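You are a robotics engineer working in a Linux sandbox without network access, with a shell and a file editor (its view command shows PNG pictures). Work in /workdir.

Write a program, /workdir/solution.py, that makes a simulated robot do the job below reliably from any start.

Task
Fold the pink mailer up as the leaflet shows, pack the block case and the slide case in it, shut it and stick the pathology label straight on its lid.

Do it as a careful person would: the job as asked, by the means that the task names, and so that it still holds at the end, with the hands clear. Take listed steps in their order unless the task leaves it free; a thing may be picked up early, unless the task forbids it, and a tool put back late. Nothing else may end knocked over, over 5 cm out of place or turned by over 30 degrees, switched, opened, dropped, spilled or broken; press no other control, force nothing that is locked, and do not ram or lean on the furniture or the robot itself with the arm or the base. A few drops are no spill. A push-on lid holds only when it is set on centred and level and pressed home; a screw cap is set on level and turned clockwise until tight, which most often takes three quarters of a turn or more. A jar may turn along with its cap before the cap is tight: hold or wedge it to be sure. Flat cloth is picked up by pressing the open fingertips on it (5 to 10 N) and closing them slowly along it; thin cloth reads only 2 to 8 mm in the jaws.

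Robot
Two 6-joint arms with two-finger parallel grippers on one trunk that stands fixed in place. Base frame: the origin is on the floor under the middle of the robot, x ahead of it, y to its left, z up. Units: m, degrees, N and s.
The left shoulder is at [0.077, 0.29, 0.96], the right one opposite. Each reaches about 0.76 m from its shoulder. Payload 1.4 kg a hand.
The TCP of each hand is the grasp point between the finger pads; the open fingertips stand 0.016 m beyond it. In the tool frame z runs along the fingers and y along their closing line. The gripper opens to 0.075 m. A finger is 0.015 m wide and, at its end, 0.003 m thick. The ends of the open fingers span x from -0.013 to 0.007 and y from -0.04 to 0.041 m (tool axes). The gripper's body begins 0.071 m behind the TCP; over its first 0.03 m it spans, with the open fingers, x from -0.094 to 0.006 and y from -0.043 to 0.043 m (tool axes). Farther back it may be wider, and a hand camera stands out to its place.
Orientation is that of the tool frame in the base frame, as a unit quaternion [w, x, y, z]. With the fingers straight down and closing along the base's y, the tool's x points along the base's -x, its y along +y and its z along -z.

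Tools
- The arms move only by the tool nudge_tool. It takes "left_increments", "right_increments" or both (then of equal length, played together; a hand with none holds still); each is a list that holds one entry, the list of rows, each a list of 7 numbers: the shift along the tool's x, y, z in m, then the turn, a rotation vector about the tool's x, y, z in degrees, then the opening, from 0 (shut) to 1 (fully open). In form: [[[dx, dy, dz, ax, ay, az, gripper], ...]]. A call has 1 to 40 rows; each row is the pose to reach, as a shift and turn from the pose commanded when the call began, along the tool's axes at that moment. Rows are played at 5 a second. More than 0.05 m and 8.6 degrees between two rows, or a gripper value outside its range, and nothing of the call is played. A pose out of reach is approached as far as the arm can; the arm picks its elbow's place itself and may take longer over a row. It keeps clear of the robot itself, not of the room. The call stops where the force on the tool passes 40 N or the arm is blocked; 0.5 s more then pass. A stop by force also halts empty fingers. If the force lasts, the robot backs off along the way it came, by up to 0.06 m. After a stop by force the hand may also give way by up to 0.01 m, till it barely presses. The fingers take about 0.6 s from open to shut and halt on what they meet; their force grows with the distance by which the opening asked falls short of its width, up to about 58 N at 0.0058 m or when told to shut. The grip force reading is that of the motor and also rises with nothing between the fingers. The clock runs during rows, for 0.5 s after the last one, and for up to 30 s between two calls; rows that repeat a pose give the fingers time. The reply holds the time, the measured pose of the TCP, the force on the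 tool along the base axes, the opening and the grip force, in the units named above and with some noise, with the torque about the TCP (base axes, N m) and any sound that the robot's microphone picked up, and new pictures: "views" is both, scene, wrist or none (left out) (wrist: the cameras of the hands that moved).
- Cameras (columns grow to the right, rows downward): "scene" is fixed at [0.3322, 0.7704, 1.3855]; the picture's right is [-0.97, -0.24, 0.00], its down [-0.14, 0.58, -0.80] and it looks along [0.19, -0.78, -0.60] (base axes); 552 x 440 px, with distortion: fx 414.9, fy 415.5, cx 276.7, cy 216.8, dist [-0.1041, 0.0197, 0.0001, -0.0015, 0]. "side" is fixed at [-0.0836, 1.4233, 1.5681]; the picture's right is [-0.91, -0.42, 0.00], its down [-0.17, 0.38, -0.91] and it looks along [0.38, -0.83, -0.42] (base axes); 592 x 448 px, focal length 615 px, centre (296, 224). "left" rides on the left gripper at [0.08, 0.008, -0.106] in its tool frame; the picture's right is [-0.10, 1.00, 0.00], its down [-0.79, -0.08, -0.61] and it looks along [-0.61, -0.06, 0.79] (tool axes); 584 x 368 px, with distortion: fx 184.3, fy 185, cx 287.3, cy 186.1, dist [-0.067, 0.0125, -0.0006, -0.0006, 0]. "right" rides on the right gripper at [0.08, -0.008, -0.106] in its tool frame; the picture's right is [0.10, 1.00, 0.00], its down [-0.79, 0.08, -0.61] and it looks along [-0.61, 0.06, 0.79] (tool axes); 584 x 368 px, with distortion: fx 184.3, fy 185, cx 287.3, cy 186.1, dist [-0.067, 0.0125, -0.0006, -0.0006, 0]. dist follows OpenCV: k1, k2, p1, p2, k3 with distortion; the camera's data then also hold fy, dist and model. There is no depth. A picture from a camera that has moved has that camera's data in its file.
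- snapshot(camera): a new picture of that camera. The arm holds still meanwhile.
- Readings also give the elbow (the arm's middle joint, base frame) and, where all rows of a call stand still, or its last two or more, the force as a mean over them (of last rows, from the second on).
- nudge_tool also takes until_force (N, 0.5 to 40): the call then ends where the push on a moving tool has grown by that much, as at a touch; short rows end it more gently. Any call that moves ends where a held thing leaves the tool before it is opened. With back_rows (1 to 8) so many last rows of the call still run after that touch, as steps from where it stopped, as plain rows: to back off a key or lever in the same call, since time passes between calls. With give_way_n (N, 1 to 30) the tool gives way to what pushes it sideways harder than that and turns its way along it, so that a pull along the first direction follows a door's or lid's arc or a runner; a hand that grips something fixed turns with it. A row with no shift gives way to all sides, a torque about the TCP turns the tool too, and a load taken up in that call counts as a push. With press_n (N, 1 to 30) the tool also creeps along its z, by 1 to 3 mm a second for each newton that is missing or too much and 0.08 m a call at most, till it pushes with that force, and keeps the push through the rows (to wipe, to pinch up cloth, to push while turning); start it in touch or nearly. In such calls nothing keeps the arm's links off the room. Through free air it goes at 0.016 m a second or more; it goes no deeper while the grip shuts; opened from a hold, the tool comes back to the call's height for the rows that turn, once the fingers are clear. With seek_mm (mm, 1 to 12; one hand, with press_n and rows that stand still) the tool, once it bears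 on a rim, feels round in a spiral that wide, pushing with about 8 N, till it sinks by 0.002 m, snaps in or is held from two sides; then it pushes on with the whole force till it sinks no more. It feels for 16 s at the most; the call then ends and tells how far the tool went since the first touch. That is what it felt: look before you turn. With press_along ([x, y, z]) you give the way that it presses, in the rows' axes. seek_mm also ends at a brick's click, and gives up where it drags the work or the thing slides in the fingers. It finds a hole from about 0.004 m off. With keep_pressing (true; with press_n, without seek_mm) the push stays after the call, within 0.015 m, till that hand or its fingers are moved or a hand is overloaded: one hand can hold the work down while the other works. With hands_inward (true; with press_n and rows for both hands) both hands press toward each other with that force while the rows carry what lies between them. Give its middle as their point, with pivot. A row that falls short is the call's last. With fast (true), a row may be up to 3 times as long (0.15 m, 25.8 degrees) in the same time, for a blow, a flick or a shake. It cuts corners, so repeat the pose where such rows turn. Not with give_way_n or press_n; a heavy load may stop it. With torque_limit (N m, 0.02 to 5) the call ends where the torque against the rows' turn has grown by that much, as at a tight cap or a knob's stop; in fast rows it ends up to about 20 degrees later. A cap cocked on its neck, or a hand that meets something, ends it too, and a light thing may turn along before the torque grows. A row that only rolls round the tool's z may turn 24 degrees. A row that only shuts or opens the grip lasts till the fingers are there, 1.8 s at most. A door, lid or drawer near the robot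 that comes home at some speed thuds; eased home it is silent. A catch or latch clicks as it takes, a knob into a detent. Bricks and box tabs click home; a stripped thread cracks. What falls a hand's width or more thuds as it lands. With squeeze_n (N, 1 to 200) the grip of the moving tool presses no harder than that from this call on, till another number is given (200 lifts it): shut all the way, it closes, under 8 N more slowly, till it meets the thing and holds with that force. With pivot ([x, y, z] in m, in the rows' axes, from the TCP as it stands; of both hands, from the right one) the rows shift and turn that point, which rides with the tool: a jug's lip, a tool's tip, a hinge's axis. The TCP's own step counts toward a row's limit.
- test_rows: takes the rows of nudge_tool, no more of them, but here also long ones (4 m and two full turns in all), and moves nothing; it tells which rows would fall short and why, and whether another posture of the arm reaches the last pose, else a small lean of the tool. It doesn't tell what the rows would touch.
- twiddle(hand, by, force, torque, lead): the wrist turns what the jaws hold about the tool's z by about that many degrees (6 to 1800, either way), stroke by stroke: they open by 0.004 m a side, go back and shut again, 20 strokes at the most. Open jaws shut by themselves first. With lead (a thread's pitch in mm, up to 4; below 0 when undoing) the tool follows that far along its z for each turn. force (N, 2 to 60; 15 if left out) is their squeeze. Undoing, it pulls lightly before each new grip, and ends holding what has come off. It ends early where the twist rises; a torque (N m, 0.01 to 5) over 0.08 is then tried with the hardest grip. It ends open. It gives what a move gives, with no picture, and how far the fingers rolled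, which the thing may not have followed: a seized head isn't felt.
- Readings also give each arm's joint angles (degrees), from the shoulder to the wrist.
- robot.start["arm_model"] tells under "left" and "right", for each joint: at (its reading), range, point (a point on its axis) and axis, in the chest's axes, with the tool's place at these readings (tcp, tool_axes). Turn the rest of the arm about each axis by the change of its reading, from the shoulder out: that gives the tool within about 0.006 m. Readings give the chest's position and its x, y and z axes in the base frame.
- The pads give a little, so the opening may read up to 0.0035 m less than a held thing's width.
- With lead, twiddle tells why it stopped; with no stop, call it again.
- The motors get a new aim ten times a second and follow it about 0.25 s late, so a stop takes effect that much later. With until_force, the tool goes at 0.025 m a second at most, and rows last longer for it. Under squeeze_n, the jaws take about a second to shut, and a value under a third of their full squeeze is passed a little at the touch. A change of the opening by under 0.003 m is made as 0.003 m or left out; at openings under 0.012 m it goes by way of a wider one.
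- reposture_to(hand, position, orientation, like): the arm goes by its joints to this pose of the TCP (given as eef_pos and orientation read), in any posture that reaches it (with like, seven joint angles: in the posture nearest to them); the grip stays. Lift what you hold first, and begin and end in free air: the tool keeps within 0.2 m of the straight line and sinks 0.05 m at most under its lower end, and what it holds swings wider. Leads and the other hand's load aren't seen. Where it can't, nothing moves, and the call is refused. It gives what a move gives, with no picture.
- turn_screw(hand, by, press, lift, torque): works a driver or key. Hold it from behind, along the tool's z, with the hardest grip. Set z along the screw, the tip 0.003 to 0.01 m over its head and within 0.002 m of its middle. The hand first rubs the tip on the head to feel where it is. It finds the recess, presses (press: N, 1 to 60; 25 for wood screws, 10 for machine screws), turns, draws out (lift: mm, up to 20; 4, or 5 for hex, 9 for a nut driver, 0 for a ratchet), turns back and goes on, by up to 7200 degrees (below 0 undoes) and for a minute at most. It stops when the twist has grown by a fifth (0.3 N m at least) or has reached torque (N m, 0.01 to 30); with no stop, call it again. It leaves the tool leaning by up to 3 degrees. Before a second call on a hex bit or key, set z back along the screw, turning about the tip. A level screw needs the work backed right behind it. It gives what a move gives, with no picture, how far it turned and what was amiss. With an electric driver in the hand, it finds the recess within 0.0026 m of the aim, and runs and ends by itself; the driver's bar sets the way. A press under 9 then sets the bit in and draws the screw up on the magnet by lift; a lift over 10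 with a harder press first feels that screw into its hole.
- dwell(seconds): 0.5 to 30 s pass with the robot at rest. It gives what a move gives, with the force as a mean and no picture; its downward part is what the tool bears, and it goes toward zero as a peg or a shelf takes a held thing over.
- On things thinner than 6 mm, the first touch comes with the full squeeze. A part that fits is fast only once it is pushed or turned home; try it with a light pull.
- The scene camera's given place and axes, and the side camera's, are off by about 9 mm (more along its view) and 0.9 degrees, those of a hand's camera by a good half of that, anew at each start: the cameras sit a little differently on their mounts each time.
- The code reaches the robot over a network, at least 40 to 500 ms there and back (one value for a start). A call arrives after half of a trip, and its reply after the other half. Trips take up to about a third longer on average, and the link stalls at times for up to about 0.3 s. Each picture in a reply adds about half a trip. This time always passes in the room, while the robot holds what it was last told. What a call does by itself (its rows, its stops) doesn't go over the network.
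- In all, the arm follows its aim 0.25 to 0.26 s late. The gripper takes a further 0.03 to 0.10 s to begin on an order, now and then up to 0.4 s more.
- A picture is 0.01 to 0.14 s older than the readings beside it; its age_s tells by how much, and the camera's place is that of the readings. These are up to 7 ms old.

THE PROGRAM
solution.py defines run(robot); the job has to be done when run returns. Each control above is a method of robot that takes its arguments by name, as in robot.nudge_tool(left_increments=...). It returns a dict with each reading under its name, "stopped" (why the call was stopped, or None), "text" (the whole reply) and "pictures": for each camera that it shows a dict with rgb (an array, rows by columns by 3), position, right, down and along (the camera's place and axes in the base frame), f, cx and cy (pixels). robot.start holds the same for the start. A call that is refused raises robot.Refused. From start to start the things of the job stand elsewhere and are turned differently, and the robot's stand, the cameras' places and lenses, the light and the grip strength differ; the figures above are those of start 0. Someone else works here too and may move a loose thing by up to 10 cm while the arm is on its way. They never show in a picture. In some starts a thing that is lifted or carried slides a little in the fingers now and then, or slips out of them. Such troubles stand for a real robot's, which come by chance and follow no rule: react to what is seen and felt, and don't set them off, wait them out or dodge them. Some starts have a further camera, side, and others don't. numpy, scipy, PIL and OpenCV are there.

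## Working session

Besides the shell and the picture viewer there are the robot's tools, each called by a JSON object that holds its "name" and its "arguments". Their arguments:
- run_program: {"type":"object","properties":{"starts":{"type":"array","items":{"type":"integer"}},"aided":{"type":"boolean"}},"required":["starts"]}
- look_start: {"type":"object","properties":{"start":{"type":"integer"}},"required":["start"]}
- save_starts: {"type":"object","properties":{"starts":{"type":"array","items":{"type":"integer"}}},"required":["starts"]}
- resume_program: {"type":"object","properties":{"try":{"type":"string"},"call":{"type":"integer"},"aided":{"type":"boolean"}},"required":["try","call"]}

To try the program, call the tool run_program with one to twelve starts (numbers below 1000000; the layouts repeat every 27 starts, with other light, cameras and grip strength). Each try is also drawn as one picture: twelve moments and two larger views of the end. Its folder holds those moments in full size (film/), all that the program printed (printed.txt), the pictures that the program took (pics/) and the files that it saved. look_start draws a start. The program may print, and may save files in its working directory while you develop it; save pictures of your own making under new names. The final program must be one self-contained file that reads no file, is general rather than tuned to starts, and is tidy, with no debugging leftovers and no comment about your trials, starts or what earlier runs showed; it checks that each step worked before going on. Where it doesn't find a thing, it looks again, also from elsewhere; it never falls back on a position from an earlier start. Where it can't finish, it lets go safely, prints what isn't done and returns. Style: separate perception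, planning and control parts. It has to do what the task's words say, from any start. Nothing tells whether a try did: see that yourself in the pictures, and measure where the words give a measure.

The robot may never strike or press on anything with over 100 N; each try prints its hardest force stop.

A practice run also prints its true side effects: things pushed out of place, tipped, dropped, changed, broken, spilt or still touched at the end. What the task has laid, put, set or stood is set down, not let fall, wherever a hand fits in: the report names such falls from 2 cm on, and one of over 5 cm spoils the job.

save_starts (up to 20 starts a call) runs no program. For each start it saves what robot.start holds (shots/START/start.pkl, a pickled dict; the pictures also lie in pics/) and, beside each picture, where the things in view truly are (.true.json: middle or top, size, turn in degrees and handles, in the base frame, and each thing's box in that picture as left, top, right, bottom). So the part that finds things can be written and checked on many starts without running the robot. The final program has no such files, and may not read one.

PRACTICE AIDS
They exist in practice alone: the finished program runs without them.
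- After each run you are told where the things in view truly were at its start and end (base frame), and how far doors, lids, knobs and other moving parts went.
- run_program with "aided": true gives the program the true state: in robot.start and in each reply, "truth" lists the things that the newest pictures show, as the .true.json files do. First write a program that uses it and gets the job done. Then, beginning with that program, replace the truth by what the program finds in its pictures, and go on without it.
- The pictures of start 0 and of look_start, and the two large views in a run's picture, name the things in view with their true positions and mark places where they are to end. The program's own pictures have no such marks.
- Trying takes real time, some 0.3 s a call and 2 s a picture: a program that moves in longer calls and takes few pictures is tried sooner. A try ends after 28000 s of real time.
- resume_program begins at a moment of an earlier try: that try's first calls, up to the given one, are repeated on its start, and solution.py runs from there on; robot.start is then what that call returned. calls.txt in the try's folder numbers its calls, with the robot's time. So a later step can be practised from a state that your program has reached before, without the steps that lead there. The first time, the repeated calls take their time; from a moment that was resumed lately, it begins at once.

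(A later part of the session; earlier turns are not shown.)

```bash
cd /workdir && wc -l src/*.py && ls dev runs | head -120
```

```text
   203 src/a_geom.py
   138 src/b_kin.py
   157 src/c_ctl.py
   483 src/d_see.py
   338 src/e_plan.py
   267 src/f_skills.py
   501 src/g_job.py
   133 src/h.py
  2220 total
dev:
all.sh
an1.py
an2.py
an3.py
an4.py
an5.py
apart.py
apart2.py
apart3.py
apart4.py
apart5.py
apart6.py
base0.py
blank.npy
carve.py
e1.py
e10.py
e2.py
e3.py
e4.py
e5.py
e6.py
e7.py
e8.py
e9.py
edges.json
edges.py
fake.py
film.py
flat0.py
geom.py
kin0.py
l.sh
lay.py
lib.py
m0.py
m1.py
m2.py
mot0.py
p.sh
pnp.pkl
poses.pkl
rect.py
sph.pkl
sr.py
t1.py
t2.py
t3.py

runs:
003_start0
004_start12
004_start20
004_start47
005_start20
006_start20
007_start20
008_start20
009_start20
010_start20
011_start20
012_start20
013_start20
014_start20
015_start20
016_start20
017_start20
018_start20
019_start20
020_start20
021_start20
022_start20
023_start20
024_start20
025_start20
026_start20
027_start20
028_start20
029_start20
030_start20
031_start20
032_start20
033_start20
034_start20
035_start20
036_start20
037_start20
038_start20
039_start20
040_start20
041_start20
042_start20
043_start20
044_start20
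045_start20
046_start20
047_start20
048_start20
049_start20
050_start20
051_start20
052_start20
053_start20
054_start20
055_start0
055_start1
055_start11
055_start17
055_start20
055_start8
056_start17
056_start20
```

```bash
cd /workdir && cat src/a_geom.py src/b_kin.py src/c_ctl.py
```

```text
"""Fold a mailer, pack two cases in it, shut it and label it.

Lengths are in mm and angles in degrees; metres occur only where the robot is spoken to.
The mailer's frame has x to its right, y toward its lid and z up from the table.
"""
import re
from collections import Counter, namedtuple
from contextlib import suppress
from functools import partial
from itertools import chain, permutations, product

import cv2
import numpy as np
from scipy.ndimage import distance_transform_edt
from scipy.spatial import cKDTree
from scipy.spatial.transform import Rotation
from scipy.stats import siegelslopes

# ----------------------------------------------------------------------------------------------
# Geometry
# ----------------------------------------------------------------------------------------------

X, Y, Z = np.eye(3)


class Failure(Exception):
    """A step could not be done."""


def sin(angle):
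    return np.sin(np.radians(angle))


def cos(angle):
    return np.cos(np.radians(angle))


def unit(vector):
    return vector / np.maximum(np.linalg.norm(vector, axis=-1, keepdims=True), 1e-9)


def wrap(angle, period=360):
    return (angle + period / 2) % period - period / 2


def turn(axis, angle):
    """Rotation matrix about a unit axis."""
    x, y, z = axis
    cross = np.array([[0, -z, y], [z, 0, -x], [-y, x, 0]])
    return np.eye(3) + sin(angle) * cross + (1 - cos(angle)) * cross @ cross


def pose(rotation=np.eye(3), position=(0, 0, 0)):
    matrix = np.eye(4)
    matrix[:3, :3], matrix[:3, 3] = rotation, position
    return matrix


def inverse(matrix):
    return pose(matrix[:3, :3].T, -matrix[:3, :3].T @ matrix[:3, 3])


def apply(matrix, points):
    return np.asarray(points, float) @ matrix[:3, :3].T + matrix[:3, 3]


def shifted(matrix, shift):
    return pose(matrix[:3, :3], matrix[:3, 3] + shift)


def to_twist(matrix):
    return np.r_[matrix[:3, 3], Rotation.from_matrix(matrix[:3, :3]).as_rotvec(degrees=True)]


def from_twist(twist):
    return pose(turn(unit(np.asarray(twist[3:], float)), np.linalg.norm(twist[3:])), twist[:3])


def blend(start, end, share):
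    return start @ from_twist(to_twist(inverse(start) @ end) * share)


def apart(first, second):
    """Distance and angle between two poses."""
    twist = to_twist(inverse(first) @ second)
    return np.linalg.norm(twist[:3]), np.linalg.norm(twist[3:])


def flat_pose(x, y, yaw, z):
    return pose(turn(Z, yaw), (x, y, z))


def yaw_of(matrix):
    return np.degrees(np.arctan2(matrix[1, 0], matrix[0, 0]))


def outline_distance(outline, points):
    """Distance in the plane from points to a polygon, negative inside it."""
    edges = np.roll(outline, -1, 0) - outline
    offsets = points[:, None] - outline
    along = np.clip((offsets * edges).sum(2) / (edges ** 2).sum(1), 0, 1)
    distance = np.linalg.norm(offsets - along[..., None] * edges, axis=2).min(1)
    spans = (offsets[..., 1] >= 0) != (offsets[..., 1] >= edges[:, 1])
    left = (edges[:, 0] * offsets[..., 1] > edges[:, 1] * offsets[..., 0]) == (edges[:, 1] > 0)
    return np.where((spans & left).sum(1) % 2, -distance, distance)


# ----------------------------------------------------------------------------------------------
# The mailer
# ----------------------------------------------------------------------------------------------

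TABLE = 740.0
CARD = 3.0
HALF_CARD = CARD / 2
RIM = 66.0
SIDES = {'right': 1, 'left': -1}
Panel = namedtuple('Panel', 'parent hinge outward outline')


def build_panels():
    """Every panel as it lies in the flat blank, parents first."""
    panels = {}

    def add(name, parent, hinge, outward, outline, flip=(1, 1)):
        panels[name] = Panel(parent, np.r_[np.multiply(hinge, flip), HALF_CARD],
                             np.r_[np.multiply(outward, flip), 0], np.multiply(outline, flip) * 1.0)

    def both_halves(half):
        return half + [(-x, y) for x, y in reversed(half)]

    add('floor', None, (0, 0), (0, 1), both_halves([(83.3, -51.5), (83.3, 51.5)]))
    add('front', 'floor', (0, -51.5), (0, -1),
        both_halves([(80, -51.5), (80, -114.5), (10.5, -114.5), (8.5, -108.5), (3.5, -105)]))
    add('back', 'floor', (0, 51.5), (0, 1), both_halves([(80, 51.5), (80, 114.5)]))
    add('lid', 'back', (0, 114.5), (0, 1), both_halves([(72.3, 114.5), (72.3, 214)]))
    add('tuck', 'lid', (0, 214), (0, 1),
        both_halves([(68.3, 214), (68.3, 250), (66, 259), (58, 267.5), (48, 270.3)]))
    for side, sign in SIDES.items():
        for wall, flip in (('front', -1), ('back', 1)):
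            add(f'{side} {wall} ear', wall, (80, 83), (1, 0),
                [(80, 54.5), (124, 54.5), (128.3, 58), (128.3, 95.5), (104, 111), (80, 111.5)],
                (sign, flip))
        add(f'{side} outer', 'floor', (83.3, 0), (1, 0),
            [(83.3, -52), (146.3, -52), (146.3, 52), (83.3, 52)], (sign, 1))
        add(f'{side} top', f'{side} outer', (146.3, 0), (1, 0),
            [(146.3, -48.8), (153.1, -48.8), (153.1, 48.8), (146.3, 48.8)], (sign, 1))
        add(f'{side} inner', f'{side} top', (153.1, 0), (1, 0),
            [(153.1, -48.8), (215, -45.5), (215, 45.5), (153.1, 48.8)], (sign, 1))
        add(f'{side} wing', 'lid', (72.3, 170), (1, 0),
            [(72.3, 117), (80, 118.5), (92, 123.5), (103, 131), (116, 145), (126.5, 160),
             (126.5, 187.5), (72.3, 206.4)], (sign, 1))
    return panels


PANELS = build_panels()
CREASES = [name for name in PANELS if name != 'floor']

# The other things: their sizes, how high over the table they wait, and their places in the mailer's frame.
CASES = ('block case', 'slide case')
SIZES = {'block case': (72, 46, 20), 'slide case': (84, 32, 18), 'label': (60, 85, 0)}
HEIGHTS = {'block case': 8, 'slide case': 8, 'label': 83}
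PLACES = {'block case': (27, 6), 'slide case': (-30, 4), 'label': (20, 0)}


class Mailer:
    """Where the mailer stands and how far each crease is folded."""

    def __init__(self, place, angles=None):
        self.place = place
        self.angles = dict(angles or dict.fromkeys(CREASES, 0.0))

    def folded(self, angles):
        return Mailer(self.place, {**self.angles, **angles})

    def frames(self):
        """For each panel, the pose that takes it from the flat blank to the base frame."""
        frames = {'floor': self.place}
        for name in CREASES:
            parent, hinge, (x, y, _), _ = PANELS[name]
            rotation = turn((y, -x, 0), self.angles[name])
            frames[name] = frames[parent] @ pose(rotation, hinge - rotation @ hinge)
        return frames

    def point(self, name, x, y, z=HALF_CARD):
        """A point given in the flat blank, where it now is."""
        return apply(self.frames()[name], (x, y, z))

    def distance(self, points, skip=()):
        """The least distance from some points to the card."""
        least = np.inf
        for name, frame in self.frames().items():
            if name in skip:
                continue
            outline = PANELS[name].outline
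            local = apply(inverse(frame), points) - (0, 0, HALF_CARD)
            beside = np.maximum(outline.min(0) - local[:, :2], local[:, :2] - outline.max(0))
            local = local[np.maximum(beside.max(1), abs(local[:, 2])) < min(least, 40)]
            if len(local):
                beside = np.maximum(outline_distance(outline, local[:, :2]), 0)
                least = min(least, np.hypot(beside, local[:, 2]).min())
        return min(least - HALF_CARD, 40)


# ----------------------------------------------------------------------------------------------
# The arms
# ----------------------------------------------------------------------------------------------

HANDS = ('left', 'right')
OTHER = {'left': 'right', 'right': 'left'}
DOWN = np.diag([-1.0, 1, -1])
JOINT_RANGE = np.array([[-148, 173], [-88, 118], [22, 175], [-88, 88], [2, 178], [-118, 118]])
JOINT_PLAY = np.array([0.37, 1.2, 0.8, 0.75, 0.68, 0.73])
JOINT_STIFFNESS = np.array([80, 80, 80, 10, 10, 10]) * 1000.0
TIP_STIFFNESS = 0.22
UPPER_ARM, FOREARM, WRIST_LINK = np.array([0, 0, 264]), np.array([245, 0, 60]), np.array([0, 0, -74])
WRIST_TO_TCP = np.array([44, 0, 166.4])
STROKE = 75.0
TIP, PAD = np.array([1.5, 0, 16]), np.array([0, 0, 9])
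FINGER_Z = np.array([-60, -54, -48, -36, -24, -12, 0, 16])
FINGER_BACK = np.array([-94, -90, -74, -52, -40, -28, -16, -4])
FINGER_THICKNESS = np.array([25, 23, 21, 15, 11, 7, 4, 2.5])
FOREARM_SPHERES = np.linspace((-231, 0, 37), (17, 0, 0), 8)
WRIST_SPHERES = np.array([(68, 0, -11), (69, 0, 17), (30, 0, -9), (-5, 0, -1), (-41, 0, 7)])
HAND_SPHERES = np.array([(-3, 0, 25), (126, 0, 42), (125, 0, 62), (-45, 0, 114), (2, 0, 111), (49, 0, 108)])
RADII = np.array([47] * 8 + [31, 31, 27, 27, 27] + [30, 5, 5, 10, 10, 10])
TRUNK_BLOCKS = ((198, 285, 858), (80, 210, 1400))


def shoulder(hand):
    return np.array([60, -300 * SIDES[hand], 960])


def links(hand, joints):
    """The elbow, the two wrist joints and the tool's rotation."""
    sign = -SIDES[hand]
    swing = turn(Z, -sign * joints[0])
    pitch = swing @ turn(Y, joints[1] + joints[2] + joints[3] - 180)
    elbow = shoulder(hand) + swing @ (20 * X + turn(Y, joints[1]) @ UPPER_ARM)
    wrist = elbow + swing @ turn(Y, joints[1] + joints[2] - 90) @ FOREARM
    rotation = pitch @ turn(X, sign * (joints[4] - 90)) @ turn(Z, sign * joints[5]) @ DOWN
    return elbow, wrist, wrist + pitch @ WRIST_LINK, rotation


def forward(hand, joints):
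    _, _, wrist, rotation = links(hand, joints)
    return pose(rotation, wrist + rotation @ WRIST_TO_TCP)


def solve(hand, tool):
    """The joint angles for a pose of the tool, or None beyond the arm's length."""
    sign = -SIDES[hand]
    wrist = apply(tool, -WRIST_TO_TCP) - shoulder(hand)
    swing = np.degrees(np.arctan2(wrist[1], wrist[0]))
    back = turn(Z, -swing)
    rest = back @ tool[:3, :3] @ DOWN
    pitch, tilt, roll = np.degrees([np.arctan2(rest[0, 2], rest[2, 2]),
                                    -np.arcsin(np.clip(rest[1, 2], -1, 1)),
                                    np.arctan2(rest[1, 0], rest[1, 1])])
    x, _, z = back @ wrist - 20 * X - turn(Y, pitch) @ WRIST_LINK
    upper, fore = np.linalg.norm(UPPER_ARM), np.linalg.norm(FOREARM)
    cosine = (x * x + z * z - upper ** 2 - fore ** 2) / (2 * upper * fore)
    if abs(cosine) > 1:
        return None
    bend = np.arccos(cosine)
    lift = np.degrees(np.arctan2(x, z) - np.arctan2(fore * np.sin(bend), upper + fore * cosine))
    elbow = np.degrees(bend + np.arctan2(FOREARM[2], FOREARM[0]))
    return np.array([-sign * swing, lift, elbow, pitch + 180 - lift - elbow,
                     90 + sign * tilt, sign * roll])


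def joint_room(hand, tool):
    """How many degrees the joint nearest to its limit has left."""
    joints = solve(hand, tool)
    if joints is None:
        return -90.0
    return min((joints - JOINT_RANGE[:, 0]).min(), (JOINT_RANGE[:, 1] - joints).min())


def tip_jacobian(hand, joints):
    """The fingertips' shift for each radian of each joint."""
    tip = apply(forward(hand, joints), TIP)
    steps = [apply(forward(hand, joints + 0.01 * row), TIP) - tip for row in np.eye(6)]
    return np.array(steps).T / np.radians(0.01)


def finger_cloud():
    points = []
    for z in np.arange(16, -60, -5.0):
        back, thickness = np.interp(z, FINGER_Z, FINGER_BACK), np.interp(z, FINGER_Z, FINGER_THICKNESS)
        for x in np.linspace(back, 7, int((7 - back) / 7) + 2):
            points += [(x, 0, z), (x, thickness, z)]
    return np.array(points)


def body_cloud():
    palm = [(x, y, z) for x in np.linspace(-95, 8, 12) for y in np.linspace(-44, 44, 10)
            for z in (-60, -74, -88, -101) if z == -60 or abs(y) == 44 or x in (-95, 8)]
    wrist = [(-44 + 32 * cos(a), 32 * sin(a), z) for a in range(0, 360, 30) for z in range(-110, -200, -14)]
    camera = [(x, y, z) for x in (68, 81, 94) for y in (-22, -8, 8, 22) for z in (-92, -110, -128)]
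    stalk = [(x, 0, -125) for x in range(-10, 68, 10)]
    return np.array(palm + wrist + camera + stalk, float)


FINGER_CLOUD, BODY_CLOUD = finger_cloud(), body_cloud()


def hand_cloud(gap):
    """Points on the hand's surface in the tool frame, with the jaws that far apart."""
    finger = FINGER_CLOUD + (0, gap / 2, 0)
    return np.vstack([finger, finger * (1, -1, 1), BODY_CLOUD])


def arm_spheres(hand, tool):
    """Centres of the spheres by which the robot keeps its forearm, wrist and hand clear."""
    joints = solve(hand, tool)
    _, pitch, yaw, rotation = links(hand, joints)
    swing = turn(Z, SIDES[hand] * joints[0])
    forearm = pose(swing @ turn(Y, joints[1] + joints[2] - 90), pitch)
    wrist = pose(swing @ turn(Y, joints[1:4].sum() - 180), yaw)
    return np.vstack([apply(forearm, FOREARM_SPHERES), apply(wrist, WRIST_SPHERES),
                      apply(pose(rotation, yaw), HAND_SPHERES)])


def arms_apart(tools):
    """The room left before the robot would hold one arm off the other."""
    left, right = (arm_spheres(hand, tools[hand]) for hand in HANDS)
    return (np.linalg.norm(left[:, None] - right, axis=2) - RADII[:, None] - RADII).min()


def off_trunk(hand, tool):
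    """The room left before the robot would hold an arm off its trunk."""
    centres = arm_spheres(hand, tool)[len(FOREARM_SPHERES):]
    x, y, z = centres.T
    return min((np.linalg.norm(np.maximum([x - front, abs(y) - half_width, z - top], 0), axis=0)
                - RADII[len(FOREARM_SPHERES):]).min() for front, half_width, top in TRUNK_BLOCKS)


def yielding(hand, joints, force):
    """How far the joints give way when the fingertips exert a force."""
    return np.degrees(tip_jacobian(hand, joints).T @ force / JOINT_STIFFNESS)

# ----------------------------------------------------------------------------------------------
# Control
# ----------------------------------------------------------------------------------------------

# A place on a path: the tool's true pose, the gap of the jaws, the force that the tips are to
# exert, and the mm per row or the number of rows in which to get there. None keeps what was.
Way = namedtuple('Way', 'tool gap force step rows', defaults=(None, None, None, 20.0, None))
NO_FORCE = np.zeros(3)


def read_tool(reply, hand):
    w, x, y, z = reply[f'{hand}_orientation']
    return pose(Rotation.from_quat([x, y, z, w]).as_matrix(), np.multiply(reply[f'{hand}_eef_pos'], 1000))


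class Arm:
    """One arm's readings, its last orders and what is known of its errors."""

    def __init__(self, hand, reply):
        self.hand = hand
        self.offsets = np.zeros(6)
        self.read(reply)
        self.restart(read_tool(reply, hand))
        self.gap = self.width

    def read(self, reply):
        self.joints = solve(self.hand, read_tool(reply, self.hand))
        self.width = reply[f'{self.hand}_grip_width'] * 1000
        self.grip = reply[f'{self.hand}_grip_force']
        self.felt = np.array(reply[f'{self.hand}_ft_force'])

    def restart(self, command):
        self.command, self.goal, self.force, self.lead = command, self.tool, NO_FORCE, np.zeros(6)

    def correct(self, offsets):
        """Take on a better estimate of how the joints stand off their readings."""
        self.offsets = offsets
        self.goal = self.tool

    @property
    def tool(self):
        return forward(self.hand, self.joints + self.offsets)

    def expand(self, ways):
        """One (tool, gap, force) for each row."""
        rows, (tool, gap, force) = [], (self.goal, self.gap, self.force)
        for way in ways:
            end = [old if new is None else new for old, new in zip((tool, gap, force), way)]
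            distance, angle = apart(tool, end[0])
            count = way.rows or max(1, int(np.ceil(max(distance / way.step, angle / 7))))
            for share in np.arange(1, count + 1) / count:
                rows.append((blend(tool, end[0], share), gap + (end[1] - gap) * share,
                             force + (end[2] - force) * share))
            tool, gap, force = end
        return rows

    def commands(self, rows):
        """The poses to order so that the soft, sticking joints follow the rows."""
        if self.force.any():
            joints, lead = solve(self.hand, self.goal) - self.offsets, self.lead
        else:
            joints = self.joints
            lead = np.clip(solve(self.hand, self.command) - joints, -JOINT_PLAY, JOINT_PLAY)
        commands = []
        for tool, gap, force in rows:
            if joint_room(self.hand, tool) < -6:
                raise Failure(f'a pose is out of the {self.hand} arm\'s reach')
            true = solve(self.hand, tool)
            lead = np.clip(lead + 10 * (true - self.offsets - joints), -JOINT_PLAY, JOINT_PLAY)
            joints = true - self.offsets
            aim = joints + lead
            if force.any():
                aim = aim + yielding(self.hand, true, force)
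            commands.append((forward(self.hand, np.clip(aim, *(JOINT_RANGE + (0.5, -0.5)).T)), gap))
        (self.goal, self.gap, self.force), self.lead = rows[-1], lead
        return commands


class Arms(dict):
    """Moves both arms along paths."""

    def __init__(self, robot):
        super().__init__({hand: Arm(hand, robot.start) for hand in HANDS})
        self.robot = robot
        self.heard = ''

    def take(self, reply):
        for arm in self.values():
            arm.read(reply)
        self.heard += reply['text']
        return reply

    def move(self, hold=1, options=None, **paths):
        plans = {hand: self[hand].expand(ways) for hand, ways in paths.items()}
        count = max(map(len, plans.values())) + hold
        plans = {hand: self[hand].commands(rows + rows[-1:] * (count - len(rows)))
                 for hand, rows in plans.items()}
        rows = self.shortened(plans)
        for _ in range(len(rows) // 40 + 6):
            if not rows:
                return
            played = self.play(rows[:40], options or {})
            rows = rows[played:]
            rows = rows and self.shortened({hand: [row[hand] for row in rows] for hand in plans})
        raise Failure('a move was stopped again and again')

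    def shortened(self, plans):
        """Rows for all hands that move, split where a step would be too long."""
        rows, last = [], {hand: self[hand].command for hand in plans}
        for steps in zip(*plans.values()):
            row = dict(zip(plans, steps))
            lengths = [apart(last[hand], row[hand][0]) for hand in row]
            parts = int(max(max(distance / 48, angle / 8.4) for distance, angle in lengths)) + 1
            rows += [{hand: (blend(last[hand], tool, (part + 1) / parts), gap) for hand, (tool, gap) in row.items()}
                     for part in range(parts)]
            last = {hand: row[hand][0] for hand in row}
        return rows

    def play(self, rows, options):
        """Make one call. Returns how many rows are done with; card that slips off a finger stops it early."""
        increments = {}
        for hand in rows[0]:
            start = inverse(self[hand].command)
            increments[f'{hand}_increments'] = [[
                [*map(float, to_twist(start @ tool) / (1000, 1000, 1000, 1, 1, 1)),
                 float(np.clip(gap / STROKE, 0, 1))] for tool, gap in (row[hand] for row in rows)]]
            self[hand].command = rows[-1][hand][0]
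        reply = self.take(self.robot.nudge_tool(**increments, **options))
        slipped = re.search(r'row (\d+).*held thing left', reply['stopped'] or '')
        if slipped:
            for hand in rows[0]:
                self[hand].command = read_tool(reply, hand)
            return int(slipped[1]) - 1
        if reply['stopped'] or 'out of reach' in reply['text']:
            for hand in rows[0]:
                self[hand].restart(read_tool(reply, hand))
            raise Failure(f'a move was cut short: {reply["stopped"] or "out of reach"}')
        return len(rows)

    def jaws(self, hand, gap, rows=2, **options):
        """Open or shut the jaws and leave the arm as it is."""
        self[hand].gap = gap
        self.play([{hand: (self[hand].command, gap)}] * rows, options)

    def settle(self, *hands, within=1.0):
        """Repeat the goal until the readings agree with it."""
        for _ in range(3):
            off = [hand for hand in hands if
                   np.linalg.norm(apply(self[hand].tool, TIP) - apply(self[hand].goal, TIP)) > within]
            if not off:
                break
            self.move(**{hand: [Way()] for hand in off})

    def wait(self, seconds):
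        self.take(self.robot.dwell(seconds=seconds))
```

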